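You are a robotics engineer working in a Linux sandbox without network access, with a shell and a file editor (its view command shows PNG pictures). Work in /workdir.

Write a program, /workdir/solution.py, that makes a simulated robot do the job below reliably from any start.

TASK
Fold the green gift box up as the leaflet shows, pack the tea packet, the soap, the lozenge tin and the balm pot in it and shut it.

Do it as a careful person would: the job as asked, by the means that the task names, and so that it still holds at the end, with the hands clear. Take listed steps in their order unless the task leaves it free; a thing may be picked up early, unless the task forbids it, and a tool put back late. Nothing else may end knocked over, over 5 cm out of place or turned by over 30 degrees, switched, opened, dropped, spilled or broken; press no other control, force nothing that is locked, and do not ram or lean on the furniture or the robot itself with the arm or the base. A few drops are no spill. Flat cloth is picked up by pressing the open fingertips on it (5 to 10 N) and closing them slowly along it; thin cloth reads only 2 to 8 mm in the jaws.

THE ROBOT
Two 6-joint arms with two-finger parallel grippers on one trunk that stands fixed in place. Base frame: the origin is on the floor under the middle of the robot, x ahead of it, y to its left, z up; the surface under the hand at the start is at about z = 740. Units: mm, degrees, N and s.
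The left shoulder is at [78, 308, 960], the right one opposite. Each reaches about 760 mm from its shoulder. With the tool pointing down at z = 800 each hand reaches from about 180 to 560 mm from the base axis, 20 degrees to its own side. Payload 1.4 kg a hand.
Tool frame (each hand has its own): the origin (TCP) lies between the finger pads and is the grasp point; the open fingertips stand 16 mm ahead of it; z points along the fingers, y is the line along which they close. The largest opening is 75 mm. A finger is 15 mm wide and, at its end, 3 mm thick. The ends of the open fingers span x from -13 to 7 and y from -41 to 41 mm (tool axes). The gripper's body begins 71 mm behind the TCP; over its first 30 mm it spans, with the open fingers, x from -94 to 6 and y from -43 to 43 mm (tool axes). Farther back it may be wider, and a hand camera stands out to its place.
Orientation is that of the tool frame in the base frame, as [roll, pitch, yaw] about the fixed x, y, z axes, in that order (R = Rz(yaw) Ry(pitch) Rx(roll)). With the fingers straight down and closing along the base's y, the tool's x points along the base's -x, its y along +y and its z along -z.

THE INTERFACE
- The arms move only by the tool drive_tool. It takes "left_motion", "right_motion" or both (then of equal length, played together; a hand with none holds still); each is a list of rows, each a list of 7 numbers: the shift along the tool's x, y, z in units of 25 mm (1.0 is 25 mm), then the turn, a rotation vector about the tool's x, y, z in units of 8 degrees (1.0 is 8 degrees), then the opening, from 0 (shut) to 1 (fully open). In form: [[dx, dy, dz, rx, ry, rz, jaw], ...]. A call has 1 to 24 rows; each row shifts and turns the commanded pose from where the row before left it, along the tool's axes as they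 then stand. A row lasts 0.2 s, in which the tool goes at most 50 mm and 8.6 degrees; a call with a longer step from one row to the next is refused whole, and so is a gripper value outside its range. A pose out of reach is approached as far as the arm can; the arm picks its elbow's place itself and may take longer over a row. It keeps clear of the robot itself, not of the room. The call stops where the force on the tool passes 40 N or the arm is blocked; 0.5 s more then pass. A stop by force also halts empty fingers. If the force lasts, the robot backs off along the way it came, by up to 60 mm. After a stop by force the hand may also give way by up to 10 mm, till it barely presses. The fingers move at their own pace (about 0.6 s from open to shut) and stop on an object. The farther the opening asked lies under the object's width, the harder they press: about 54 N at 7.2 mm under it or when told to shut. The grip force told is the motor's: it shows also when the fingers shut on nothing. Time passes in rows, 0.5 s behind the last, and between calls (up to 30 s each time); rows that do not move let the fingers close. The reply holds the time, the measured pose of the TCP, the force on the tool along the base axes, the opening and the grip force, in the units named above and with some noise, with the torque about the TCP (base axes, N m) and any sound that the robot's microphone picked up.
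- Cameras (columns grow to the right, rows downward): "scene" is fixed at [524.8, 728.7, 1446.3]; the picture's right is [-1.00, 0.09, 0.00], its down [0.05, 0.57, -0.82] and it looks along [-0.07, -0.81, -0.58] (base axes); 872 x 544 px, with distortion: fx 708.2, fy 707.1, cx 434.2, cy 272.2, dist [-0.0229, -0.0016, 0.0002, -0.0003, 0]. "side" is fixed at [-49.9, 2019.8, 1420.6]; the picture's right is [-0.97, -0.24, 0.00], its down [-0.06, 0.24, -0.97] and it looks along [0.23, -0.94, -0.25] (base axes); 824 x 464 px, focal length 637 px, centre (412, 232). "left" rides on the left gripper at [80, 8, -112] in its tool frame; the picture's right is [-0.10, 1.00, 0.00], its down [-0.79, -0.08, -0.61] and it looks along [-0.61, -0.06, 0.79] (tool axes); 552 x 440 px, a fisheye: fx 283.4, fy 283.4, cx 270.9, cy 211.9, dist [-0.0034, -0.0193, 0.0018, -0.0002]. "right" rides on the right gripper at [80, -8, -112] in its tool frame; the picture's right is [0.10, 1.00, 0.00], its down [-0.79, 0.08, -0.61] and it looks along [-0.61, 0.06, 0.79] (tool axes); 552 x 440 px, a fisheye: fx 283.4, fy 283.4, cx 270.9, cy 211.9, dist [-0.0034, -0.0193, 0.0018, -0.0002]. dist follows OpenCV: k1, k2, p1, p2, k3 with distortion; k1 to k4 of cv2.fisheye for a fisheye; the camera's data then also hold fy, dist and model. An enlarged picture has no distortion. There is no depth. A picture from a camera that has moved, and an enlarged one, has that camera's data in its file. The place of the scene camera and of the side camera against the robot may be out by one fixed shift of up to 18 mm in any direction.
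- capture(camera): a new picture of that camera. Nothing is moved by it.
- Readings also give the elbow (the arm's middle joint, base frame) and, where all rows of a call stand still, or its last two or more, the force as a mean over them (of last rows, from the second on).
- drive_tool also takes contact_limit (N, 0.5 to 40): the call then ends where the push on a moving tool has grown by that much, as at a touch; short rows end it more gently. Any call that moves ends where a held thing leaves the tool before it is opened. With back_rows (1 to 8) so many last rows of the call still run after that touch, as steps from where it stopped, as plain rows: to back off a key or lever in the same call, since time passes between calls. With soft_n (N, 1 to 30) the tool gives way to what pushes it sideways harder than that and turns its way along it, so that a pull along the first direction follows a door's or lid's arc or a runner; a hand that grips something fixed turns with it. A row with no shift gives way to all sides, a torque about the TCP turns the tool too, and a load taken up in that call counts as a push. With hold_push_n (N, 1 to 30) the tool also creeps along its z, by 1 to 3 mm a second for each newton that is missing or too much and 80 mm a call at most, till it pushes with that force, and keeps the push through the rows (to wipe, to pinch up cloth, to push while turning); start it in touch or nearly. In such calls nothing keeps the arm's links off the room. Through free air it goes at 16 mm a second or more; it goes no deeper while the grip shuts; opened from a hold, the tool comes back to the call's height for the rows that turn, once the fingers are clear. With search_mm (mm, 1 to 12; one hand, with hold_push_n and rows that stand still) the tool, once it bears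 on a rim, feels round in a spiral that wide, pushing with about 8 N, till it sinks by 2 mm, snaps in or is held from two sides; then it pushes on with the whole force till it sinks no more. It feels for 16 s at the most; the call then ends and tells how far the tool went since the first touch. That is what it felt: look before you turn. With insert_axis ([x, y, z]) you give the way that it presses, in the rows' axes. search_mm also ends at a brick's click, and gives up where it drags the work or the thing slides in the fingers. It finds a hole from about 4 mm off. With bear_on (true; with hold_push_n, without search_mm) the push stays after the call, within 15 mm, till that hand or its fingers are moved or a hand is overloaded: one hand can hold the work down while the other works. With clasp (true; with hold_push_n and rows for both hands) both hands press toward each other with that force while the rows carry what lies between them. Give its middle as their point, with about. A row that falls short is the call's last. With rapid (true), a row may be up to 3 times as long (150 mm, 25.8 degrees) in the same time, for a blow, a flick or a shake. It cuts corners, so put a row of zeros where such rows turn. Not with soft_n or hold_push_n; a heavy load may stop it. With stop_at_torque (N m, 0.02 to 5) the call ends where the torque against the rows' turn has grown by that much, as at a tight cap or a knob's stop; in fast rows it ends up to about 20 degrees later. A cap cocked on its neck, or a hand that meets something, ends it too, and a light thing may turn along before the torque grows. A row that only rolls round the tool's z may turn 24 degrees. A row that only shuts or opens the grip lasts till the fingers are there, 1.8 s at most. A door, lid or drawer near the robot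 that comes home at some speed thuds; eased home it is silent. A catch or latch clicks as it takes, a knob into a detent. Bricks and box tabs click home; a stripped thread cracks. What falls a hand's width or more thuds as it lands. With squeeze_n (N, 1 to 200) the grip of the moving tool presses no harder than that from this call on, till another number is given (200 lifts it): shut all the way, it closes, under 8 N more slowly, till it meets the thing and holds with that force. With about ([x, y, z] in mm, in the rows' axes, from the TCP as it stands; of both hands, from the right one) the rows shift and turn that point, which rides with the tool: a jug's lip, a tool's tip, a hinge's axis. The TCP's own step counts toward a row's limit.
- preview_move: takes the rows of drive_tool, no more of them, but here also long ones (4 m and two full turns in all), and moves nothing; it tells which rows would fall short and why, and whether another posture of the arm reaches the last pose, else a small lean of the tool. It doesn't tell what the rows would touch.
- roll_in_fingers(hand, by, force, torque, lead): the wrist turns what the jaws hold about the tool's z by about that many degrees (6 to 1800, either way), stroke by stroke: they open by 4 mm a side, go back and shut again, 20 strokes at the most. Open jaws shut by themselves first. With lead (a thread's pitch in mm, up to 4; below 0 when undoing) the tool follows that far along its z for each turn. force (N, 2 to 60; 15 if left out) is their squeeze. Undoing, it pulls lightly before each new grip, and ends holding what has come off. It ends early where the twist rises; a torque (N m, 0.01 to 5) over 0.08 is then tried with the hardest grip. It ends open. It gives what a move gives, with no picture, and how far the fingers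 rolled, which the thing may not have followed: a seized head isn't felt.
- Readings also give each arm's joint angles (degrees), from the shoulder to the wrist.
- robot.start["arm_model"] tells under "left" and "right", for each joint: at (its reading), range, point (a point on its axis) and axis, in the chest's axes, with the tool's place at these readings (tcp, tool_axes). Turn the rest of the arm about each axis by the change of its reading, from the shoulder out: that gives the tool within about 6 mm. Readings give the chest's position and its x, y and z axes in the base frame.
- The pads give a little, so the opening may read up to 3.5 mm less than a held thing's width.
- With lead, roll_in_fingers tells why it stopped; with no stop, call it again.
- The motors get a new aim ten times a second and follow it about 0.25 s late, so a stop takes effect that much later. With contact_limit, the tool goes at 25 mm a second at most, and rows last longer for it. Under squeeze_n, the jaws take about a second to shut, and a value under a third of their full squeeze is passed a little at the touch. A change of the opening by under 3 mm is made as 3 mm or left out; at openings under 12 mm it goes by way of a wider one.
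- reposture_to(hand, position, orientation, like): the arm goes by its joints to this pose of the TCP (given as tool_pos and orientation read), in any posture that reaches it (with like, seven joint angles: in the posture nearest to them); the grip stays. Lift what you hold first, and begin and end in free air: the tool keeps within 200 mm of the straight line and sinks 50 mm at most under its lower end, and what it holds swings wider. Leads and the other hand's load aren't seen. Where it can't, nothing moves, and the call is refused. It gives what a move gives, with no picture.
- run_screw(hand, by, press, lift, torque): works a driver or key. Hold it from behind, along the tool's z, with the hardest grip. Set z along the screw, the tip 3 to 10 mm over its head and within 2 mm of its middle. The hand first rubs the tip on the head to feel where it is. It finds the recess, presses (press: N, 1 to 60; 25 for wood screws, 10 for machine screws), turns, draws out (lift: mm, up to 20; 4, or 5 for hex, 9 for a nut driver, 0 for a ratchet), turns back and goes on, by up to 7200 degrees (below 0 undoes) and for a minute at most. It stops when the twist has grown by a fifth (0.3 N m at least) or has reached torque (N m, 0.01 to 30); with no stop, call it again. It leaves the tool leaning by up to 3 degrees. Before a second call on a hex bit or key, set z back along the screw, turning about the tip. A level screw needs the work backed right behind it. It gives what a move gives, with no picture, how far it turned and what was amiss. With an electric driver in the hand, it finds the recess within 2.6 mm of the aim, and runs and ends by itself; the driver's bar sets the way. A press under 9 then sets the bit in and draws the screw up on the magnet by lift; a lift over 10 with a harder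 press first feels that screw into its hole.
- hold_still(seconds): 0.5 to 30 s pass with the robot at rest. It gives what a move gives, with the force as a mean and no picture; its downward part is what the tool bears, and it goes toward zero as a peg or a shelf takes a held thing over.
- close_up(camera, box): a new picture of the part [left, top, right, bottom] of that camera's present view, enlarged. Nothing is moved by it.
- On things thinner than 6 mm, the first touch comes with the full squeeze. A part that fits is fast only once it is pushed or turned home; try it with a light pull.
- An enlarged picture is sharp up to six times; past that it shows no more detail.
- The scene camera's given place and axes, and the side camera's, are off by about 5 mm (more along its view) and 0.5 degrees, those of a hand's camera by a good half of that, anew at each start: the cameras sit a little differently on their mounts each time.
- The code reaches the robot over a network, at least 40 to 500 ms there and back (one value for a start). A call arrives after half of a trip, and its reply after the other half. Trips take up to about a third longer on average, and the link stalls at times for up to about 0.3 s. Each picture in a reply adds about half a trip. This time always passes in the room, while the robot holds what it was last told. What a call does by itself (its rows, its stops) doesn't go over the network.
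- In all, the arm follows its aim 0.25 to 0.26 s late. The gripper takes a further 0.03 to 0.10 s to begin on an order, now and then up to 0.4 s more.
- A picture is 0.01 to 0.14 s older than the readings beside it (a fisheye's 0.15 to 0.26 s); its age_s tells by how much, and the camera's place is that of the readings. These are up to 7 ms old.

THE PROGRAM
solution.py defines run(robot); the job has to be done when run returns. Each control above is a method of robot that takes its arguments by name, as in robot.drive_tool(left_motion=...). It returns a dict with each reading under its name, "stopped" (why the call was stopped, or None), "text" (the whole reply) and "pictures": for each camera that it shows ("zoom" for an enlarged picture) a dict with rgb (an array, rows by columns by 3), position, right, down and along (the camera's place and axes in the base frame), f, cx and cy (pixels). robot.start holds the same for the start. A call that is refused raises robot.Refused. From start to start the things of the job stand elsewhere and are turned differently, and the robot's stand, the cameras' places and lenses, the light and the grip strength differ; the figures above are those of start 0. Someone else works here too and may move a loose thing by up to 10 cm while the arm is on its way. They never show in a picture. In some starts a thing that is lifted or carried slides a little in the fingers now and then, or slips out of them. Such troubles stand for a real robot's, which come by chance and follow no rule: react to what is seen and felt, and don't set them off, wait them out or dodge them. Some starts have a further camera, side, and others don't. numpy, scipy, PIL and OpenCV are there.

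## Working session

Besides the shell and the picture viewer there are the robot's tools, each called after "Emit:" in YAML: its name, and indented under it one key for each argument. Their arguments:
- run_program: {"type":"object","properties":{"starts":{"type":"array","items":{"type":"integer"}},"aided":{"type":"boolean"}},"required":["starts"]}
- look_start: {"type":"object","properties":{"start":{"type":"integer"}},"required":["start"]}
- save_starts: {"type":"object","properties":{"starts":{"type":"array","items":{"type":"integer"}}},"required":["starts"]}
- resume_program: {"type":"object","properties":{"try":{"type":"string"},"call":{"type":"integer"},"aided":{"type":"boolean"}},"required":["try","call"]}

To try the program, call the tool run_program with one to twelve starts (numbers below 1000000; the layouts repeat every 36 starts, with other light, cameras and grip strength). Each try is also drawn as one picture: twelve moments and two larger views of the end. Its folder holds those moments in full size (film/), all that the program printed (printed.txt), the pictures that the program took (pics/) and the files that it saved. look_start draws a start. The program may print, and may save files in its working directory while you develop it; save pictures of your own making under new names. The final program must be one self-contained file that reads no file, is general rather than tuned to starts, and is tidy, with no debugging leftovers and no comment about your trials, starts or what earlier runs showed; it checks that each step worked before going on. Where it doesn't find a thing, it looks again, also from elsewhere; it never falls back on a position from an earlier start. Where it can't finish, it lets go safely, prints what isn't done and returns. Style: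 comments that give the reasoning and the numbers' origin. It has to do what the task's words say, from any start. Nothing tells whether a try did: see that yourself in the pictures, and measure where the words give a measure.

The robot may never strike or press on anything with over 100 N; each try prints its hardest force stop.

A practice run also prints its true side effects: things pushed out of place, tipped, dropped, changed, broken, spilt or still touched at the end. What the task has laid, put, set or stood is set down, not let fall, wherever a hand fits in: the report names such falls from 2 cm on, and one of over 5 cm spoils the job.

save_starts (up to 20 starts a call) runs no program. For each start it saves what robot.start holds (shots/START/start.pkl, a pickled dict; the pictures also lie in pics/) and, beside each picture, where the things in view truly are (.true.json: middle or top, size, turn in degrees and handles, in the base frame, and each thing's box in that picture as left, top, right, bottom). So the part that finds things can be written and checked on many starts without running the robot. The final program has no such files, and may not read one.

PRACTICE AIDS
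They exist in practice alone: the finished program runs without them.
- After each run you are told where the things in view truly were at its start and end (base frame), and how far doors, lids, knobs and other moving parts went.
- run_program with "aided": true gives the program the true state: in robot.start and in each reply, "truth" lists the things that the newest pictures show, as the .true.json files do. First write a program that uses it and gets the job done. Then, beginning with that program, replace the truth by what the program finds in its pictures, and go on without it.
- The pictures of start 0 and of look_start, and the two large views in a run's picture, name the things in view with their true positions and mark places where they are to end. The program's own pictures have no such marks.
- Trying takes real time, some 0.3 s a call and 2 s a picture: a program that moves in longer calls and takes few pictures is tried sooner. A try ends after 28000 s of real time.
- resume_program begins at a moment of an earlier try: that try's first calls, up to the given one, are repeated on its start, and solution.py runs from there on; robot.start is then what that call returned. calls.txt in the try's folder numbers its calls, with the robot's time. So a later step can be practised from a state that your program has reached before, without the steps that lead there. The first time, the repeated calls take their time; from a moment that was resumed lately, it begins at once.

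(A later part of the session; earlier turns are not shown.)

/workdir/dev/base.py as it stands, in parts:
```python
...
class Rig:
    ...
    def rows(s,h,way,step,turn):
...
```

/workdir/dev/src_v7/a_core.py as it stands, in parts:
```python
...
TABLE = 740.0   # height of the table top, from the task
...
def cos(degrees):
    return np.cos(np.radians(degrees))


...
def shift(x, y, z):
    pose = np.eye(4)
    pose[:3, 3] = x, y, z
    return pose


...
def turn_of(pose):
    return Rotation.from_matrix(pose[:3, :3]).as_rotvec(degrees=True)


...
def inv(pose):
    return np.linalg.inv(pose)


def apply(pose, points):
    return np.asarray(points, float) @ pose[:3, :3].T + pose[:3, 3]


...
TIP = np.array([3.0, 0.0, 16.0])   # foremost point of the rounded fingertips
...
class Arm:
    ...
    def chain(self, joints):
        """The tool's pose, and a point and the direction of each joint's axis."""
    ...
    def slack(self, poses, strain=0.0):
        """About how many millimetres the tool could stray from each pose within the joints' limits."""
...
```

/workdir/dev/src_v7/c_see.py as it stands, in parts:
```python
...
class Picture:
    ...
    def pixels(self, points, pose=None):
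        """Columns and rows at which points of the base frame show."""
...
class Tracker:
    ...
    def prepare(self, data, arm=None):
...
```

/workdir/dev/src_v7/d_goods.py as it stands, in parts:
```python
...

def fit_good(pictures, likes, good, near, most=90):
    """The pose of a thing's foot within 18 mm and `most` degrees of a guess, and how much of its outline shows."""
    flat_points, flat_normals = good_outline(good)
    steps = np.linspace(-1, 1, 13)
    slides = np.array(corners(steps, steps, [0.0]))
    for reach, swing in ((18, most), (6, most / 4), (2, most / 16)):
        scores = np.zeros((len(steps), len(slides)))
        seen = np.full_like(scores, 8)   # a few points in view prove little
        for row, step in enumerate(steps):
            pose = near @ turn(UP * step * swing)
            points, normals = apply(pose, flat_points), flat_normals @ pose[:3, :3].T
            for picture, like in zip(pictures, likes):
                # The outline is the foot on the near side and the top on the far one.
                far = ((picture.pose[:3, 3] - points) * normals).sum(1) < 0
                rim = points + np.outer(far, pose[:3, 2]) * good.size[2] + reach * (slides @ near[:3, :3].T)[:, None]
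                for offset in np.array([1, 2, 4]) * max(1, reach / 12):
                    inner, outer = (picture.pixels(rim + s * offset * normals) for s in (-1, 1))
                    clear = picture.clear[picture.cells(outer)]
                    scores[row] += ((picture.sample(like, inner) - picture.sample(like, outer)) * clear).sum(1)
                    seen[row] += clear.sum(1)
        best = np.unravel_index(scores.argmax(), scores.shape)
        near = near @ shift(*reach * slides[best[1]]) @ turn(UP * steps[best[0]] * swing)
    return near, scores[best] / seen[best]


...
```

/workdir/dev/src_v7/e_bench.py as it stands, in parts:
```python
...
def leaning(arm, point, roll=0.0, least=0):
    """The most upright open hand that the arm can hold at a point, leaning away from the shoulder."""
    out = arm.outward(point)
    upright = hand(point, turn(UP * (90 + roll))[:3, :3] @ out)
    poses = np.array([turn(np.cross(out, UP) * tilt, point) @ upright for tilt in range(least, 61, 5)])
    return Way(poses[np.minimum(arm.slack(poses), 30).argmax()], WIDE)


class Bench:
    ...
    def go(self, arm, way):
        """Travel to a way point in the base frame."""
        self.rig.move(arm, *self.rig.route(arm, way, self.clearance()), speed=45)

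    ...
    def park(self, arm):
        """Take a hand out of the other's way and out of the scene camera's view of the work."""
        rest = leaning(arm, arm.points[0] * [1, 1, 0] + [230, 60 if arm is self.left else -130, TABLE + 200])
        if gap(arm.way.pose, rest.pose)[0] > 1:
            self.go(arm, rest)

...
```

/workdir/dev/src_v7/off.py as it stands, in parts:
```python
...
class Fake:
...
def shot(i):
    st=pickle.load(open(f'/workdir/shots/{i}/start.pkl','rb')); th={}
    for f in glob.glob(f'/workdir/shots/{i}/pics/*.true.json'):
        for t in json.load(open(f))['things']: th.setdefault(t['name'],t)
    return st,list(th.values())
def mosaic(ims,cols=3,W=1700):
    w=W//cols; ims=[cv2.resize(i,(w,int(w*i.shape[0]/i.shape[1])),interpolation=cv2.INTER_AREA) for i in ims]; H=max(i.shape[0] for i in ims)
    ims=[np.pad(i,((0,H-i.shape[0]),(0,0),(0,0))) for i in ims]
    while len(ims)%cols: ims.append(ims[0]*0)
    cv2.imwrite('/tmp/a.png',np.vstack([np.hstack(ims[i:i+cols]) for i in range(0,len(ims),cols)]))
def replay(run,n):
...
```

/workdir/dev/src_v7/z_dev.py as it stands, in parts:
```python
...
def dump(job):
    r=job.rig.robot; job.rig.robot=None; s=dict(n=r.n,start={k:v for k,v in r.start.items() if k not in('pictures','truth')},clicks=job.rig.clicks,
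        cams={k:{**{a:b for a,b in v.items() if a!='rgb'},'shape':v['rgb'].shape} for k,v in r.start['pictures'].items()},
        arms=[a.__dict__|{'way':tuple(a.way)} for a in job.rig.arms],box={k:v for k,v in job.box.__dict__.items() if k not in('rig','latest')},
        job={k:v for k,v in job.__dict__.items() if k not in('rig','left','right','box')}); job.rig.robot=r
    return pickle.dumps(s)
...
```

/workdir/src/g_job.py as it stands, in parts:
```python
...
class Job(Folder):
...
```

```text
truly, at the start (base frame, mm): green gift box middle [418.0, -226.0, 741.0], turned 172.0 degrees; tea packet middle [380.0, 35.0, 758.0], turned -89.0 degrees; green gift box inside top [418.0, -227.0, 742.0], turned 172.0 degrees; soap middle [382.0, 131.0, 758.0], turned -89.0 degrees; lozenge tin middle [466.0, 129.0, 757.0], turned -89.0 degrees; balm pot middle [464.0, 33.0, 757.0], turned -91.0 degrees; green gift box right side middle [308.0, -211.0, 741.0], turned to 0.0 degrees (shut 90.0, open 0.0); green gift box right front ear middle [323.0, -110.0, 741.0], turned to -0.0 degrees (shut 90.0, open 0.0); green gift box right back ear middle [295.0, -309.0, 741.0], turned to 0.0 degrees (shut 90.0, open 0.0); green gift box front wall middle [432.0, -127.0, 741.0], turned to -0.0 degrees (shut 90.0, open 0.0); green gift box back wall middle [404.0, -325.0, 741.0], turned to -0.0 degrees (shut 90.0, open 0.0); green gift box wall top middle [436.0, -100.0, 741.0], turned to -0.0 degrees (shut 90.0, open 0.0); green gift box inner wall middle [439.0, -73.0, 741.0], turned to -0.0 degrees (shut 90.0, open 0.0); green gift box left side middle [528.0, -241.0, 741.0], turned to 0.0 degrees (shut 90.0, open 0.0); green gift box right lid wing middle [291.0, -409.0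, 741.0], turned to 0.0 degrees (shut 90.0, open 0.0); green gift box left front ear middle [541.0, -140.0, 741.0], turned to -0.0 degrees (shut 90.0, open 0.0)
truly, at the end (base frame, mm): green gift box middle [399.0, -137.0, 741.0], turned 179.0 degrees; tea packet middle [370.0, -166.0, 752.0], turned 179.0 degrees; green gift box inside top [399.0, -138.0, 742.0], turned 179.0 degrees; soap middle [430.0, -112.0, 752.0], turned 178.0 degrees; lozenge tin middle [358.0, -108.0, 751.0], turned -2.0 degrees; balm pot middle [435.0, -171.0, 752.0], turned -125.0 degrees; green gift box right back ear middle [338.0, -209.0, 765.0], turned to 89.6 degrees (shut 90.0, open 0.0); green gift box back wall middle [397.0, -213.0, 766.0], turned to 87.6 degrees (shut 90.0, open 0.0); green gift box left back ear middle [457.0, -211.0, 765.0], turned to 89.6 degrees (shut 90.0, open 0.0); green gift box right lid wing middle [319.0, -139.0, 769.0], turned to 96.5 degrees (shut 90.0, open 0.0); green gift box lid middle [399.0, -143.0, 788.0], turned to 94.2 degrees (shut 90.0, open 0.0); green gift box right side middle [313.0, -135.0, 766.0], turned to 90.2 degrees (shut 90.0, open 0.0); goods board middle [423.0, 82.0, 744.0], turned -91.0 degrees; green gift box left lid wing middle [479.0, -142.0, 769.0], turned to 95.5 degrees (shut 90.0, open 0.0); green gift box left side middle [485.0, -138.0, 766.0], turned to 90.7 degrees (shut 90.0, open 0.0); green gift box wall top middle [400.0, -64.0, 790.0], turned to 84.8 degrees (shut 90.0, open 0.0)
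truly, parts that move: green gift box right side turns from 90 (shut) to 0 (open) degrees: 0 at the start, 0 to 144.3 on the way, 90.2 at the end; green gift box right front ear turns from 90 (shut) to 0 (open) degrees: -0 at the start, -18.3 to 160.7 on the way, 89.6 at the end; green gift box right back ear turns from 90 (shut) to 0 (open) degrees: 0 at the start, -18.2 to 159.3 on the way, 89.6 at the end; green gift box front wall turns from 90 (shut) to 0 (open) degrees: -0 at the start, -0.1 to 94.5 on the way, 89.4 at the end; green gift box back wall turns from 90 (shut) to 0 (open) degrees: -0 at the start, -0.4 to 90.5 on the way, 87.6 at the end; green gift box wall top turns from 90 (shut) to 0 (open) degrees: -0 at the start, -0 to 103 on the way, 84.8 at the end; green gift box inner wall turns from 90 (shut) to 0 (open) degrees: -0 at the start, -0.1 to 108.6 on the way, 94.3 at the end; green gift box left side turns from 90 (shut) to 0 (open) degrees: 0 at the start, 0 to 145.5 on the way, 90.7 at the end

start 70: the program ran to its end; ended at 1598 s after 854 calls; force stops 0; side effects: none; picture: runs/073_start70/film.png
truly, at the start (base frame, mm): green gift box middle [506.0, -247.0, 741.0], turned -175.0 degrees; tea packet middle [448.0, 42.0, 758.0], turned -84.0 degrees; green gift box inside top [506.0, -248.0, 742.0], turned -175.0 degrees; soap middle [441.0, 138.0, 758.0], turned -84.0 degrees; lozenge tin middle [525.0, 144.0, 757.0], turned -84.0 degrees; balm pot middle [532.0, 48.0, 757.0], turned -86.0 degrees; green gift box right front ear middle [388.0, -154.0, 741.0], turned to -0.0 degrees (shut 90.0, open 0.0); green gift box right side middle [396.0, -256.0, 741.0], turned to 0.0 degrees (shut 90.0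, open 0.0); green gift box front wall middle [498.0, -147.0, 741.0], turned to -0.0 degrees (shut 90.0, open 0.0); green gift box wall top middle [496.0, -120.0, 741.0], turned to -0.0 degrees (shut 90.0, open 0.0); green gift box inner wall middle [493.0, -93.0, 741.0], turned to -0.0 degrees (shut 90.0, open 0.0); green gift box right back ear middle [405.0, -355.0, 741.0], turned to 0.0 degrees (shut 90.0, open 0.0); green gift box back wall middle [515.0, -346.0, 741.0], turned to -0.0 degrees (shut 90.0, open 0.0); green gift box left front ear middle [608.0, -136.0, 741.0], turned to -0.0 degrees (shut 90.0, open 0.0); green gift box left side middle [617.0, -237.0, 741.0], turned to 0.0 degrees (shut 90.0, open 0.0); green gift box right lid wing middle [423.0, -453.0, 741.0], turned to 0.0 degrees (shut 90.0, open 0.0)
truly, at the end (base frame, mm): green gift box middle [418.0, -125.0, 741.0], turned -177.0 degrees; tea packet middle [384.0, -159.0, 752.0], turned -178.0 degrees; green gift box inside top [419.0, -127.0, 742.0], turned -177.0 degrees; soap middle [449.0, -97.0, 752.0], turned 2.0 degrees; lozenge tin middle [390.0, -101.0, 751.0], turned 3.0 degrees; balm pot middle [456.0, -155.0, 752.0], turned -65.0 degrees; green gift box right back ear middle [363.0, -201.0, 765.0], turned to 90.1 degrees (shut 90.0, open 0.0); green gift box back wall middle [423.0, -202.0, 766.0], turned to 87.7 degrees (shut 90.0, open 0.0); green gift box right lid wing middle [339.0, -133.0, 768.0], turned to 97.9 degrees (shut 90.0, open 0.0); green gift box right side middle [333.0, -130.0, 766.0], turned to 90.4 degrees (shut 90.0, open 0.0); green gift box left back ear middle [482.0, -194.0, 766.0], turned to 91.1 degrees (shut 90.0, open 0.0); green gift box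 lid middle [419.0, -132.0, 787.0], turned to 94.5 degrees (shut 90.0, open 0.0); goods board middle [487.0, 93.0, 744.0], turned -86.0 degrees; green gift box left lid wing middle [499.0, -125.0, 768.0], turned to 97.1 degrees (shut 90.0, open 0.0); green gift box left side middle [505.0, -121.0, 766.0], turned to 89.6 degrees (shut 90.0, open 0.0); green gift box right front ear middle [358.0, -56.0, 765.0], turned to 89.6 degrees (shut 90.0, open 0.0)
truly, parts that move: green gift box right front ear turns from 90 (shut) to 0 (open) degrees: -0 at the start, -17.9 to 159.8 on the way, 89.6 at the end; green gift box right side turns from 90 (shut) to 0 (open) degrees: 0 at the start, 0 to 143.7 on the way, 90.4 at the end; green gift box front wall turns from 90 (shut) to 0 (open) degrees: -0 at the start, -0.1 to 106.1 on the way, 89.4 at the end; green gift box wall top turns from 90 (shut) to 0 (open) degrees: -0 at the start, -0 to 106.3 on the way, 87.2 at the end; green gift box inner wall turns from 90 (shut) to 0 (open) degrees: -0 at the start, -0 to 98 on the way, 91.9 at the end; green gift box right back ear turns from 90 (shut) to 0 (open) degrees: 0 at the start, -17.9 to 160.5 on the way, 90.1 at the end; green gift box back wall turns from 90 (shut) to 0 (open) degrees: -0 at the start, -0.5 to 90.5 on the way, 87.7 at the end; green gift box left front ear turns from 90 (shut) to 0 (open) degrees: -0 at the start, -3.9 to 162.2 on the way, 89.6 at the end

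start 71: the program ran to its end; ended at 1065 s after 659 calls; force stops 0; side effects: none; picture: runs/073_start71/film.png
truly, at the start (base frame, mm): green gift box middle [424.0, -231.0, 741.0], turned -174.0 degrees; tea packet middle [407.0, 21.0, 758.0], turned -89.0 degrees; green gift box inside top [424.0, -232.0, 742.0], turned -174.0 degrees; soap middle [408.0, 117.0, 758.0], turned -89.0 degrees; lozenge tin middle [492.0, 116.0, 757.0], turned -89.0 degrees; balm pot middle [491.0, 20.0, 757.0], turned -91.0 degrees; green gift box right front ear middle [303.0, -141.0, 741.0], turned to -0.0 degrees (shut 90.0, open 0.0); green gift box right side middle [314.0, -243.0, 741.0], turned to 0.0 degrees (shut 90.0, open 0.0); green gift box front wall middle [413.0, -131.0, 741.0], turned to -0.0 degrees (shut 90.0, open 0.0); green gift box wall top middle [410.0, -104.0, 741.0], turned to -0.0 degrees (shut 90.0, open 0.0); green gift box inner wall middle [407.0, -78.0, 741.0], turned to -0.0 degrees (shut 90.0, open 0.0); green gift box right back ear middle [325.0, -341.0, 741.0], turned to 0.0 degrees (shut 90.0, open 0.0); green gift box back wall middle [435.0, -330.0, 741.0], turned to -0.0 degrees (shut 90.0, open 0.0); green gift box left front ear middle [523.0, -118.0, 741.0], turned to -0.0 degrees (shut 90.0, open 0.0); green gift box left side middle [534.0, -219.0, 741.0], turned to 0.0 degrees (shut 90.0, open 0.0); green gift box right lid wing middle [345.0, -439.0, 741.0], turned to 0.0 degrees (shut 90.0, open 0.0)
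truly, at the end (base frame, mm): green gift box middle [397.0, -144.0, 741.0], turned -177.0 degrees; tea packet middle [367.0, -179.0, 752.0], turned -177.0 degrees; green gift box inside top [397.0, -146.0, 742.0], turned -177.0 degrees; soap middle [424.0, -121.0, 752.0], turned -178.0 degrees; lozenge tin middle [362.0, -119.0, 751.0], turned 3.0 degrees; balm pot middle [435.0, -179.0, 752.0], turned -129.0 degrees; green gift box right back ear middle [342.0, -221.0, 765.0], turned to 89.4 degrees (shut 90.0, open 0.0); green gift box back wall middle [402.0, -221.0, 766.0], turned to 87.6 degrees (shut 90.0, open 0.0); green gift box left back ear middle [461.0, -214.0, 765.0], turned to 89.5 degrees (shut 90.0, open 0.0); green gift box right lid wing middle [317.0, -153.0, 768.0], turned to 96.2 degrees (shut 90.0, open 0.0); green gift box lid middle [398.0, -151.0, 787.0], turned to 94.9 degrees (shut 90.0, open 0.0); green gift box right side middle [311.0, -149.0, 766.0], turned to 89.9 degrees (shut 90.0, open 0.0); green gift box left lid wing middle [478.0, -144.0, 768.0], turned to 95.4 degrees (shut 90.0, open 0.0); green gift box left side middle [484.0, -139.0, 766.0], turned to 89.6 degrees (shut 90.0, open 0.0); goods board middle [449.0, 67.0, 744.0], turned -90.0 degrees; green gift box wall top middle [393.0, -71.0, 790.0], turned to 86.2 degrees (shut 90.0, open 0.0)
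truly, parts that move: green gift box right front ear turns from 90 (shut) to 0 (open) degrees: -0 at the start, -18.2 to 160.2 on the way, 89.6 at the end; green gift box right side turns from 90 (shut) to 0 (open) degrees: 0 at the start, 0 to 143.9 on the way, 89.9 at the end; green gift box front wall turns from 90 (shut) to 0 (open) degrees: -0 at the start, -0.1 to 90.6 on the way, 89.4 at the end; green gift box wall top turns from 90 (shut) to 0 (open) degrees: -0 at the start, -0 to 106.2 on the way, 86.2 at the end; green gift box inner wall turns from 90 (shut) to 0 (open) degrees: -0 at the start, -0 to 107.4 on the way, 93 at the end; green gift box right back ear turns from 90 (shut) to 0 (open) degrees: 0 at the start, -18.2 to 158.9 on the way, 89.4 at the end; green gift box back wall turns from 90 (shut) to 0 (open) degrees: -0 at the start, -0.6 to 90.5 on the way, 87.6 at the end; green gift box left front ear turns from 90 (shut) to 0 (open) degrees: -0 at the start, -9.1 to 163.1 on the way, 89.6 at the end

start 77: the program ran to its end; ended at 1229 s after 705 calls; force stops 0; side effects: none; picture: runs/073_start77/film.png
truly, at the start (base frame, mm): green gift box middle [458.0, -284.0, 741.0], turned 144.0 degrees; tea packet middle [437.0, -7.0, 758.0], turned -94.0 degrees; green gift box inside top [457.0, -285.0, 742.0], turned 144.0 degrees; soap middle [448.0, 88.0, 758.0], turned -94.0 degrees; lozenge tin middle [532.0, 79.0, 757.0], turned -94.0 degrees; balm pot middle [521.0, -16.0, 757.0], turned -96.0 degrees; green gift box right side middle [369.0, -219.0, 741.0], turned to 0.0 degrees (shut 90.0, open 0.0); green gift box right front ear middle [429.0, -137.0, 741.0], turned to -0.0 degrees (shut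 90.0, open 0.0); green gift box right back ear middle [310.0, -299.0, 741.0], turned to 0.0 degrees (shut 90.0, open 0.0); green gift box front wall middle [517.0, -203.0, 741.0], turned to -0.0 degrees (shut 90.0, open 0.0); green gift box right lid wing middle [259.0, -385.0, 741.0], turned to 0.0 degrees (shut 90.0, open 0.0); green gift box back wall middle [399.0, -365.0, 741.0], turned to -0.0 degrees (shut 90.0, open 0.0); green gift box wall top middle [533.0, -181.0, 741.0], turned to -0.0 degrees (shut 90.0, open 0.0); green gift box inner wall middle [549.0, -160.0, 741.0], turned to -0.0 degrees (shut 90.0, open 0.0); goods board middle [484.0, 36.0, 744.0], turned -96.0 degrees; green gift box lid middle [343.0, -442.0, 741.0], turned to 0.0 degrees (shut 90.0, open 0.0)
truly, at the end (base frame, mm): green gift box middle [376.0, -164.0, 741.0], turned -179.0 degrees; tea packet middle [349.0, -196.0, 752.0], turned -179.0 degrees; green gift box inside top [376.0, -166.0, 742.0], turned -179.0 degrees; soap middle [405.0, -142.0, 752.0], turned -179.0 degrees; lozenge tin middle [344.0, -138.0, 751.0], turned 1.0 degrees; balm pot middle [412.0, -198.0, 752.0], turned -126.0 degrees; green gift box right back ear middle [317.0, -238.0, 765.0], turned to 89.4 degrees (shut 90.0, open 0.0); green gift box back wall middle [377.0, -241.0, 766.0], turned to 87.6 degrees (shut 90.0, open 0.0); green gift box left back ear middle [437.0, -236.0, 765.0], turned to 89.6 degrees (shut 90.0, open 0.0); green gift box lid middle [376.0, -171.0, 787.0], turned to 94.9 degrees (shut 90.0, open 0.0); green gift box right lid wing middle [296.0, -170.0, 768.0], turned to 97.2 degrees (shut 90.0, open 0.0); green gift box right side middle [290.0, -166.0, 766.0], turned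 to 89.8 degrees (shut 90.0, open 0.0); green gift box left lid wing middle [456.0, -167.0, 768.0], turned to 95.5 degrees (shut 90.0, open 0.0); green gift box left side middle [462.0, -163.0, 766.0], turned to 89.6 degrees (shut 90.0, open 0.0); green gift box wall top middle [375.0, -91.0, 790.0], turned to 83.7 degrees (shut 90.0, open 0.0); green gift box right front ear middle [318.0, -92.0, 766.0], turned to 89.6 degrees (shut 90.0, open 0.0)
truly, parts that move: green gift box right side turns from 90 (shut) to 0 (open) degrees: 0 at the start, 0 to 143.2 on the way, 89.8 at the end; green gift box right front ear turns from 90 (shut) to 0 (open) degrees: -0 at the start, -14.8 to 159.8 on the way, 89.6 at the end; green gift box right back ear turns from 90 (shut) to 0 (open) degrees: 0 at the start, -14.7 to 159.9 on the way, 89.4 at the end; green gift box front wall turns from 90 (shut) to 0 (open) degrees: -0 at the start, -0.1 to 101.5 on the way, 89.5 at the end; green gift box right lid wing turns from 90 (shut) to 0 (open) degrees: 0 at the start, 0 to 172 on the way, 97.2 at the end; green gift box back wall turns from 90 (shut) to 0 (open) degrees: -0 at the start, -0.7 to 90.5 on the way, 87.6 at the end; green gift box wall top turns from 90 (shut) to 0 (open) degrees: -0 at the start, -0 to 105.1 on the way, 83.7 at the end; green gift box inner wall turns from 90 (shut) to 0 (open) degrees: -0 at the start, -0.1 to 108.3 on the way, 95.5 at the end
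```

```bash
cd /workdir/src && cp -r /workdir/src /workdir/dev/src_v8 && ./lg 073.56 | cut -c1-1500; ./lg 073.68 | cut -c1-3500; for s in 62 63 64 65 66 67 69 70 71 77; do echo $s $(grep -E '!!|FAILED|TROUBLE|shut_lid|roll_front|pack ' ../runs/073_start$s/log.txt | cut -d'#' -f1 | cut -d'|' -f1 | cut -c1-70 | tr '\n' ';'); done
```

```text
== 073_start56; 8 NOTE right hand row 12 (row 12: the arm would meet the robot's body; short by 7.0 mm and 8.0 degrees) J 10 -17 144 42 86 -12; 19 room 0 111 -582 425 37; 20 NOTE right hand row 7 (row 7: the arm would meet the robot's body; short by 4.0 mm and 1.0 degrees) J -4 -20 153 44 88 72; 19 pinch rs !! a hand fell short of its way; 28 NOTE right hand row 11 (row 11: the arm would meet the robot's body; short by 9.0 mm and 7.0 degrees) J 10 -17 150 44 89 65; 27 pinch rs !! a hand fell short of its way; 36 NOTE right hand row 11 (row 11: the arm would meet the robot's body; short by 6.0 mm and 5.0 degrees) J 10 -17 150 43 89 69; 35 pinch rs !! a hand fell short of its way; 43 NOTE right hand row 11 (row 11: the arm would meet the robot's body; short by 7.0 mm and 6.0 degrees) J 10 -17 150 44 89 68; 42 pinch rs !! a hand fell short of its way; 50 NOTE right hand row 11 (row 11: the arm would meet the robot's body; short by 7.0 mm and 5.0 degrees) J 10 -17 150 43 89 68; 49 pinch rs !! a hand fell short of its way; 58 NOTE right hand row 11 (row 11: the arm would meet the robot's body; short by 7.0 mm and 6.0 degrees) J 11 -17 150 43 89 69; 57 pinch rs !! a hand fell short of its way; 65 NOTE right hand row 11 (row 11: the arm would meet the robot's body; short by 8.0 mm and 6.0 degrees) J 10 -17 150 44 89 68; 64 pinch rs !! a hand fell short of its way; 73 NOTE right hand row 11 (row 11: the arm would meet the robot's body; short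 by 7.0 mm and 5.0 degrees) J 10 -17 150 43

== 073_start68; 8 NOTE right hand row 10 (row 10: the arm would meet the robot's body; short by 8.0 mm and 5.0 degrees) J 44 -7 137 39 82 -5; 19 room -51 108 -229 497 373; 19 rs p22 p40; >316,-150,110; 46 rs p73 f84; 79 ls p10; >310,-154,113; 89 ls p29 p67 f84; 143 fold_ear rfe; >272,-62,175; 158 fold_ear lfe; >298,5,217; 187 fold_ear rbe | 296 5 219 rbe:96; >259,-79,168; 216 fold_ear lbe lbe:92; >268,-90,146; 263 NOTE right hand row 7 (row 7: the arm would meet the robot's body; short by 14.0 mm and 1.0 degrees) J 47 34 115 8 102 81; 241 pinch inn !! a hand fell short of its way; 265 NOTE right hand row 1 (row 1: the arm would meet the robot's body; short by 5.0 mm and 1.0 degrees) J 48 34 115 6 101 81; 266 NOTE right hand row 1 (row 1: the arm would meet the robot's body; short by 3.0 mm and 1.0 degrees) J 48 34 115 6 101 81; 268 NOTE right hand row 14 (row 14: joint 4 at its end ; short by 25.0 mm and 2.0 degrees) J -16 12 87 87 108 12; >266,-95,146; 289 NOTE right hand row 6 (row 6: the arm would meet the robot's body; short by 6.0 mm and 1.0 degrees) J 47 34 116 8 102 81; 271 pinch inn !! a hand fell short of its way; 304 NOTE right hand row 4 (row 4: the arm would meet the robot's body; short by 4.0 mm and 0.0 degrees) J 47 32 116 17 104 81; 296 pinch inn !! a hand fell short of its way; >268,-109,130; 334 NOTE right hand row 10 (row 10: the arm would meet the robot's body; short by 9.0 mm and 1.0 degrees) J 42 29 133 -13 107 91; 311 pinch inn !! a hand fell short of its way; 347 NOTE right hand row 7 (row 7: the arm would meet the robot's body; short by 14.0 mm and 1.0 degrees) J 43 25 131 4 107 93; 340 pinch inn !! a hand fell short of its way; >259,-107,123; 377 NOTE right hand row 11 (row 11: the arm would meet the robot's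 body; short by 11.0 mm and 1.0 degrees) J 44 28 138 -19 111 98; 353 pinch inn !! a hand fell short of its way; 379 NOTE right hand row 3 (row 3: the arm would meet the robot's body; short by 18.0 mm and 0.0 degrees) J 44 28 138 -19 111 99; 384 look rs 293/399 231 -137 123 ERR inn:-16; 395 NOTE right hand row 8 (row 8: the arm would meet the robot's body; short by 13.0 mm and 2.0 degrees) J 43 24 135 0 110 99; 384 pinch inn !! a hand fell short of its way; >255,-100,121; 401 inn p27; 437 NOTE right hand row 8 (row 8: the arm would meet the robot's body; short by 10.0 mm and 1.0 degrees) J 45 27 134 -5 112 100; 427 pinch inn !! a hand fell short of its way; 444 look rs FAILED 0/0 261 -104 123 ERR inn:-13 PLACE [ 171.8 -175.4 124.2]; >229,-97,121; 469 NOTE right hand row 6 (row 6: the arm would meet the robot's body; short by 12.0 mm and 1.0 degrees) J 48 26 128 11 111 105; 446 pinch inn !! a hand fell short of its way; 476 look rs FAILED 0/0 237 -94 121 PLACE [ 156. -159.2 120.8]; 479 NOTE right hand row 2 (row 2: the arm would meet the robot's body; short by 17.0 mm and 1.0 degrees) J 55 -8 136 51 88 0; 478 slide 236,-83,120 !! a hand fell short of its way; 478 pinch inn !! a hand fell short of its way; 481 NOTE right hand row 1 (row 1: the arm would meet the robot's body; short by 3.0 mm and 0.0 degrees) J 55 -8 136 51 88 0; 482 NOTE right hand row 3 (row 3: the arm would meet the robot's body; short by 3.0 mm and 0.0 degrees) J 53 -6 135 51 88 -2; 483 NOTE right hand row 2 (row 2: the arm would meet the robot's body; short by 11.0 mm and 3.0 degrees) J 40 -10 136 54 88 -4; 484 NOTE right hand row 1 (row 1: the arm would meet the robot's body; short by 44.0 mm and 7.0 degrees) J 40 -10 136 54 88 -4; 485 NOTE
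62 57 pinch rs !! stopped in row 7 (right hand): the force on t;351 roll_front ;551 pack tea packet ;586 pack soap ;608 pack lozenge tin ;630 pack balm pot ;656 shut_lid ;
63 79 pinch ls !! stopped in row 4 (right hand): the force on t;320 roll_front !! stopped in row 2 (left hand): the force on th;365 roll_front ;539 pack tea packet ;575 pack soap ;601 pack lozenge tin ;625 pack balm pot ;647 pack balm pot ;669 shut_lid ;
64 312 roll_front !! stopped in row 2 (left hand): the force on th;354 roll_front ;541 pack tea packet !! stopped in row 5 (right hand): the force on t;586 pack tea packet ;611 pack soap ;638 pack lozenge tin ;664 pack balm pot !! the balm pot is not between the fingers;679 pack balm pot ;716 pack balm pot ;738 shut_lid ;
65 282 roll_front !! stopped in row 2 (left hand): the force on th;325 roll_front ;513 pack tea packet ;552 pack soap ;579 pack lozenge tin ;598 pack lozenge tin ;626 pack balm pot ;653 pack balm pot ;676 shut_lid ;
66 300 roll_front !! stopped in row 2 (left hand): the force on th;346 roll_front ;533 pack tea packet ;560 pack soap !! a finger has landed on something beside the s;578 pack soap ;620 pack lozenge tin ;646 pack balm pot ;669 pack balm pot ;690 shut_lid ;
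67 331 roll_front ;543 pack tea packet ;581 pack soap !! the soap is not between the fingers;596 pack soap ;627 pack lozenge tin ;648 pack balm pot ;676 pack balm pot ;702 shut_lid ;
69 112 pinch ls !! stopped in row 10 (right hand): the force on ;359 roll_front !! the box is not as it was seen before;388 roll_front !! the box is not as it was seen before;404 roll_front ;604 pack tea packet ;638 pack soap ;663 pack lozenge tin ;688 pack lozenge tin ;711 pack balm pot ;734 shut_lid ;
70 433 roll_front ;655 pack tea packet ;693 pack soap ;718 pack lozenge tin ;742 pack balm pot ;767 pack balm pot ;804 shut_lid ;838 shut_lid !! the box is not as it was seen before;
71 275 roll_front ;454 pack tea packet ;484 pack soap ;504 pack lozenge tin ;527 pack lozenge tin ;550 pack lozenge tin ;571 pack lozenge tin ;592 pack balm pot ;613 shut_lid ;
77 330 roll_front ;507 pack tea packet ;539 pack soap ;566 pack lozenge tin ;593 pack lozenge tin ;615 pack balm pot ;689 look s FAILED 0/0 367 -163 181 ;690 look s FAILED 0/0 367 -163 181 ;641 shut_lid !! the box had to be searched for;
```

View /workdir/runs/073_start56/film.png

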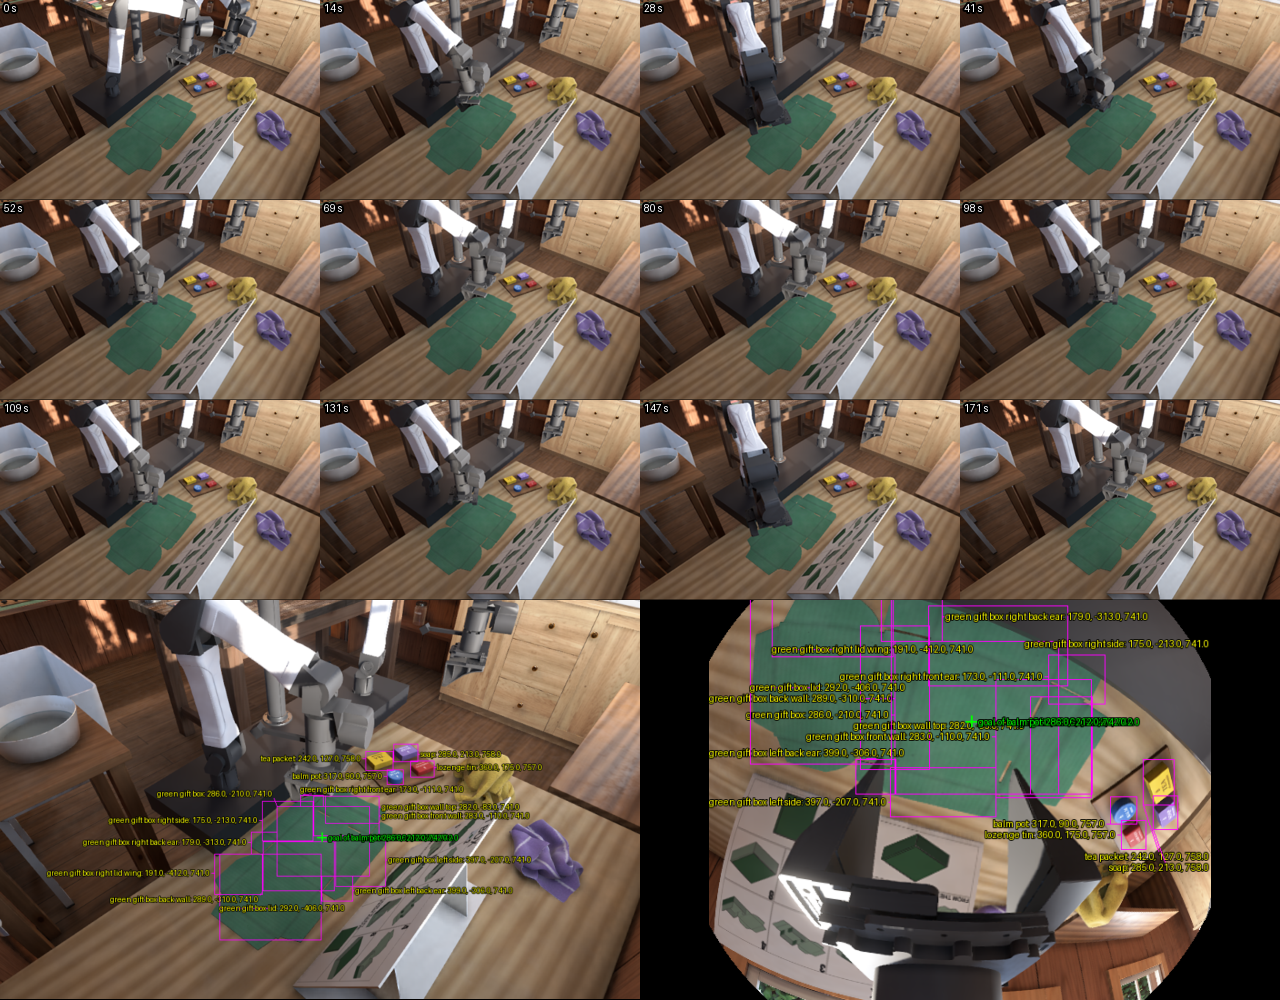

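```bash
cd /workdir/src && cat off.py | cut -c1-260; sed -n '/^def find_edge/,/^def /p' d_goods.py; cat > t14.py <<'E'
# plan views with room
from off import *
ims=[]
for i in map(int,sys.argv[1:]):
    st,th=shot(i); j=Job(Fake(st)); p=j.box.prepare(st['pictures']['scene'])
    x,y=np.meshgrid(np.arange(850,0,-2.),np.arange(450,-750,-2.),indexing='ij')
    at=p.pixels(np.stack([x,y,0*x+TABLE],-1)).astype(np.float32)
    im=cv2.remap(np.uint8(p.rgb)[:,:,::-1],at[...,0],at[...,1],cv2.INTER_LINEAR)
    for v in range(100,850,100): cv2.line(im,(0,(850-v)//2),(12,(850-v)//2),(0,255,255)); cv2.putText(im,str(v),(14,(850-v)//2+4),0,.4,(0,255,255))
    for v in range(-700,450,100):
        for u in range(100,850,100): cv2.circle(im,((450-v)//2,(850-u)//2),1,(0,255,255))
        cv2.putText(im,str(v),((450-v)//2-14,418),0,.35,(0,255,255))
    ims.append(im); print(i,[(t['name'],t.get('centre')) for t in th if 'gift' not in t['name']][5:])
cv2.imwrite('/tmp/a.png',np.vstack([np.hstack(ims[k:k+2]) for k in range(0,len(ims),2)]))
E
python3 t14.py 20 32 5 22
```

```text
import glob,pickle,os,sys,time,json
for _f in sorted(glob.glob('/workdir/src/[a-y]_*.py')): exec(compile(open(_f).read(),_f,'exec'))
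np.set_printoptions(precision=1,suppress=True,linewidth=200)
def load(f):
    k=pickle.load(open(f+'.pkl','rb')); k['cam']['rgb']=cv2.imread(f+'.png')[:,:,::-1].copy(); return k
class Fake:
    def __init__(s,start): s.start=start
def shot(i):
    st=pickle.load(open(f'/workdir/shots/{i}/start.pkl','rb')); th={}
    for f in glob.glob(f'/workdir/shots/{i}/pics/*.true.json'):
        for t in json.load(open(f))['things']: th.setdefault(t['name'],t)
    return st,list(th.values())
def mosaic(ims,cols=3,W=1700):
    w=W//cols; ims=[cv2.resize(i,(w,int(w*i.shape[0]/i.shape[1])),interpolation=cv2.INTER_AREA) for i in ims]; H=max(i.shape[0] for i in ims)
    ims=[np.pad(i,((0,H-i.shape[0]),(0,0),(0,0))) for i in ims]
    while len(ims)%cols: ims.append(ims[0]*0)
    cv2.imwrite('/tmp/a.png',np.vstack([np.hstack(ims[i:i+cols]) for i in range(0,len(ims),cols)]))
def replay(run,n):
    d=pickle.load(open(glob.glob(f'/workdir/runs/{run.replace(".","_start")}/'+(f'k{int(n):04d}' if str(n).isdigit() else f'g{int(n[:-1]):04d}{n[-1]}')+'.pk')[0],'rb'))
    j=restore(pickle.loads(d[0]),Fake(None))
    return (j,[j.box.prepare({**p,'rgb':cv2.imdecode(e,1)},a and getattr(j,a)) for p,e,a in d[1]],*d[2:])
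def plan_view(p):
    x,y=np.meshgrid(np.arange(50,850,2.5),np.arange(300,-700,-2.5)); return np.uint8(p.sample(p.rgb*(.4+.6*p.clear[...,None]).astype('f4'),p.pixels(np.stack([x,y,x*0+TABLE],-1))))[:,:,::-1].copy()
def find_edge(pictures, points):
    """The table's near edge as its normal and its distance from the robot's axis.

    It is the straight border between bright and dark that passes nearer than
    the points; where none shows, the nearest point is taken for it.
    """
    lights = [np.log(cv2.GaussianBlur(picture.rgb[..., 1], (0, 0), 1) + 5) for picture in pictures]
    best = (8, np.array([1.0, 0, 0]), points[:, 0].min())
    for angle in range(-60, 61):
        normal = np.array([cos(angle), sin(angle), 0])
        distances = (points @ normal).min() - np.arange(-60, 120, 3)   # a corner may overhang
        line = np.outer(np.arange(-600, 600, 10), np.cross(UP, normal)) + UP * TABLE
        scores = 0
        for picture, light in zip(pictures, lights):
            inner, outer = (picture.pixels(line + np.outer(distances + s, normal)[:, None]) for s in (7, -7))
            step = np.clip(picture.sample(light, inner) - picture.sample(light, outer), -0.5, 0.5)
            scores += (step * picture.clear[picture.cells(inner)] * picture.clear[picture.cells(outer)]).sum(1)
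        if scores.max() > best[0]:
            best = scores.max(), normal, distances[scores.argmax()]
    return best[1:]


20 []
32 []
5 []
22 [('yellow t-shirt', [728.0, 184.0, 774.0])]
```

View /tmp/a.png

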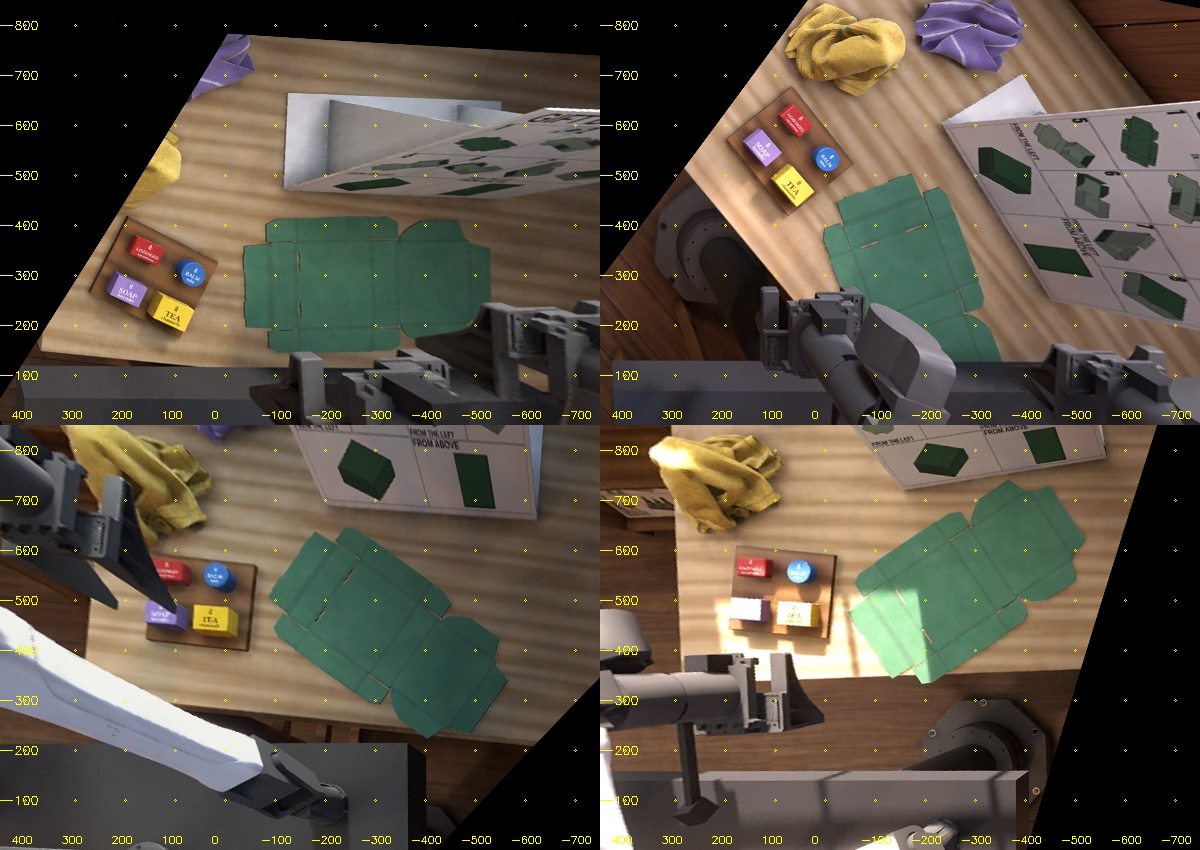

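```bash
cd /workdir/src && cat > t15.py <<'E'
from off import *
ims=[]
for i in range(36):
    st,th=shot(i); j=Job(Fake(st)); p=j.box.prepare(st['pictures']['scene'])
    x,y=np.meshgrid(np.arange(900,-300,-7.),np.arange(400,-1500,-7.),indexing='ij')
    at=p.pixels(np.stack([x,y,0*x+TABLE],-1)).astype(np.float32)
    im=cv2.remap(np.uint8(p.rgb)[:,:,::-1],at[...,0],at[...,1],cv2.INTER_LINEAR)
    for v in (-600,-900,-1200): cv2.line(im,((400-v)//7,0),((400-v)//7,8),(0,255,255))
    cv2.putText(im,str(i),(2,12),0,.45,(0,255,255)); ims.append(im)
cv2.imwrite('/tmp/a.png',np.vstack([np.hstack(ims[k:k+6]) for k in range(0,len(ims),6)]))
E
python3 t15.py
```

```text
(no output)
```

View /tmp/a.png

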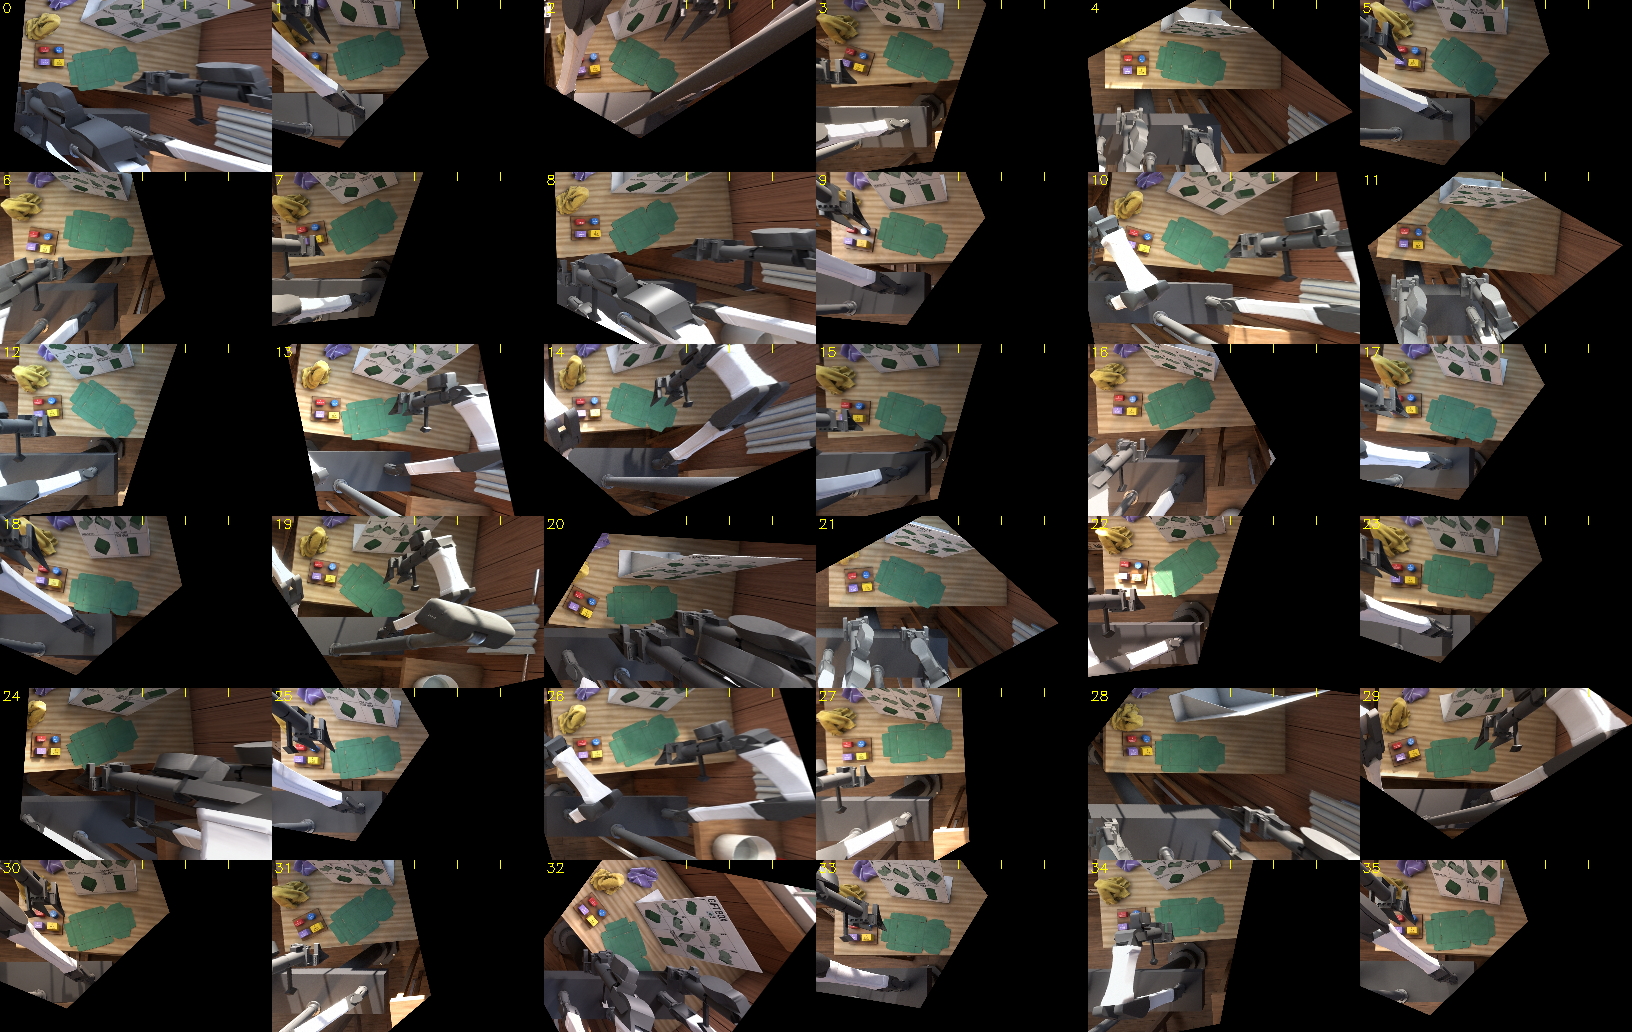

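```bash
cd /workdir/src && grep -l preview *.py ../dev/*.py; cat e5.py | cut -c1-240; grep -h "robot's body" ../runs/06[5-9]*/log.txt ../runs/07*/log.txt | sed -E 's/.*NOTE (left|right).*short by ([0-9.]+) mm.* J /\1 /' | sort | uniq | awk 'NR%3==0' | tr '\n' ';' | cut -c1-1500
```

```text
a_core.py
def script(j):
    left,right,box=j.left,j.right,j.box
    global TRUTH
    w=j.front_ways(-1,30,27)[-2][0]
    w=w._replace(pose=shift(0,0,19)@w.pose)
    j.play(left,w,squeeze_n=8)
    note('held',True,left)
    pin = stand(np.array([35, 35, HALF]), -Y, 30, 14, easy_side(right, j.at(0, 45), -box.pose[:3, 1]))
    at=np.array([-16.,0,3]); lean=24
    down=-Y*sin(lean)-UP*cos(lean)
    ridge=Way(hand((-62,-71,52),np.cross(down,UP),down,at),6,at=at)
    j.play(right,pin,lifted(pin,80),Way(shift(0,60,40)@ridge.pose,6,at=at),lifted(ridge,10))
    j.rig.settle(right)
    note('over',True,(left,right))
    for f in (10,20,28,35):
        j.play(right, *(bearing(ridge, f) if f == 10 else [ridge._replace(force=-f * UP)]))
        note(f'press{f}', True, (left, right))
    j.play(left,w,squeeze_n=50)
    note('hard',True,(left,right))
    j.play(right, ridge, lifted(ridge, 15), Way(shift(0,90,50)@ridge.pose,6,at=at))
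    note('lifted', True, (left, right))
    j.park(right)
    j.play(left,*j.front_ways(-1,30,27)[-1])
    note('off',True,left)
    mark('front')
left 66 60 64 34 121 58;left 67 61 64 32 120 58;right 10 -17 150 43 89 68;right 10 -17 150 44 89 67;right 40 -10 136 54 88 -4;right 43 24 135 0 110 99;right 44 28 138 -19 111 98;right 47 32 116 17 104 81;right 48 26 128 11 111 105;right 55 -8 136 51 88 0;
```

```bash
cd /workdir/src && cat > e7.py <<'E'
def script(j):
    a=j.right; j.park(j.left); rng=np.random.default_rng(0); out=[]
    j.go(a,leaning(a,np.array([430.,-250,850])))
    while len(out)<1500:
        q=rng.uniform([-90,-30,40,-60,50,-115],[75,70,165,81,130,115]); P,pts,_=a.chain(q); tip=apply(P,TIP)
        if not(745<tip[2]<900 and tip[0]>120 and P[2,2]<-cos(62)): continue
        if min(pts[3][0],pts[4][0])>235 and a.slack(P)>25: continue
        if ((q<a.limits[0]+1)|(q>a.limits[1])).any() or a.slack(P)<-45 or pts[3][0]<40: continue
        mid=shift(70,0,0)@P; rows=[]; cur=a.reading
        for p in (mid,P):
            s=inv(cur)@p; cur=p; rows.append(np.r_[s[:3,3]/25,turn_of(s)/8,1].tolist())
        try: r=j.rig.robot.robot.preview_move(right_motion=rows)['text']
        except Exception as e: r='EXC'+str(e)
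        out.append((q,r))
    pickle.dump(out,open('prev.pk','wb'))
E
./mk e7.py
```

```text
(no output)
```

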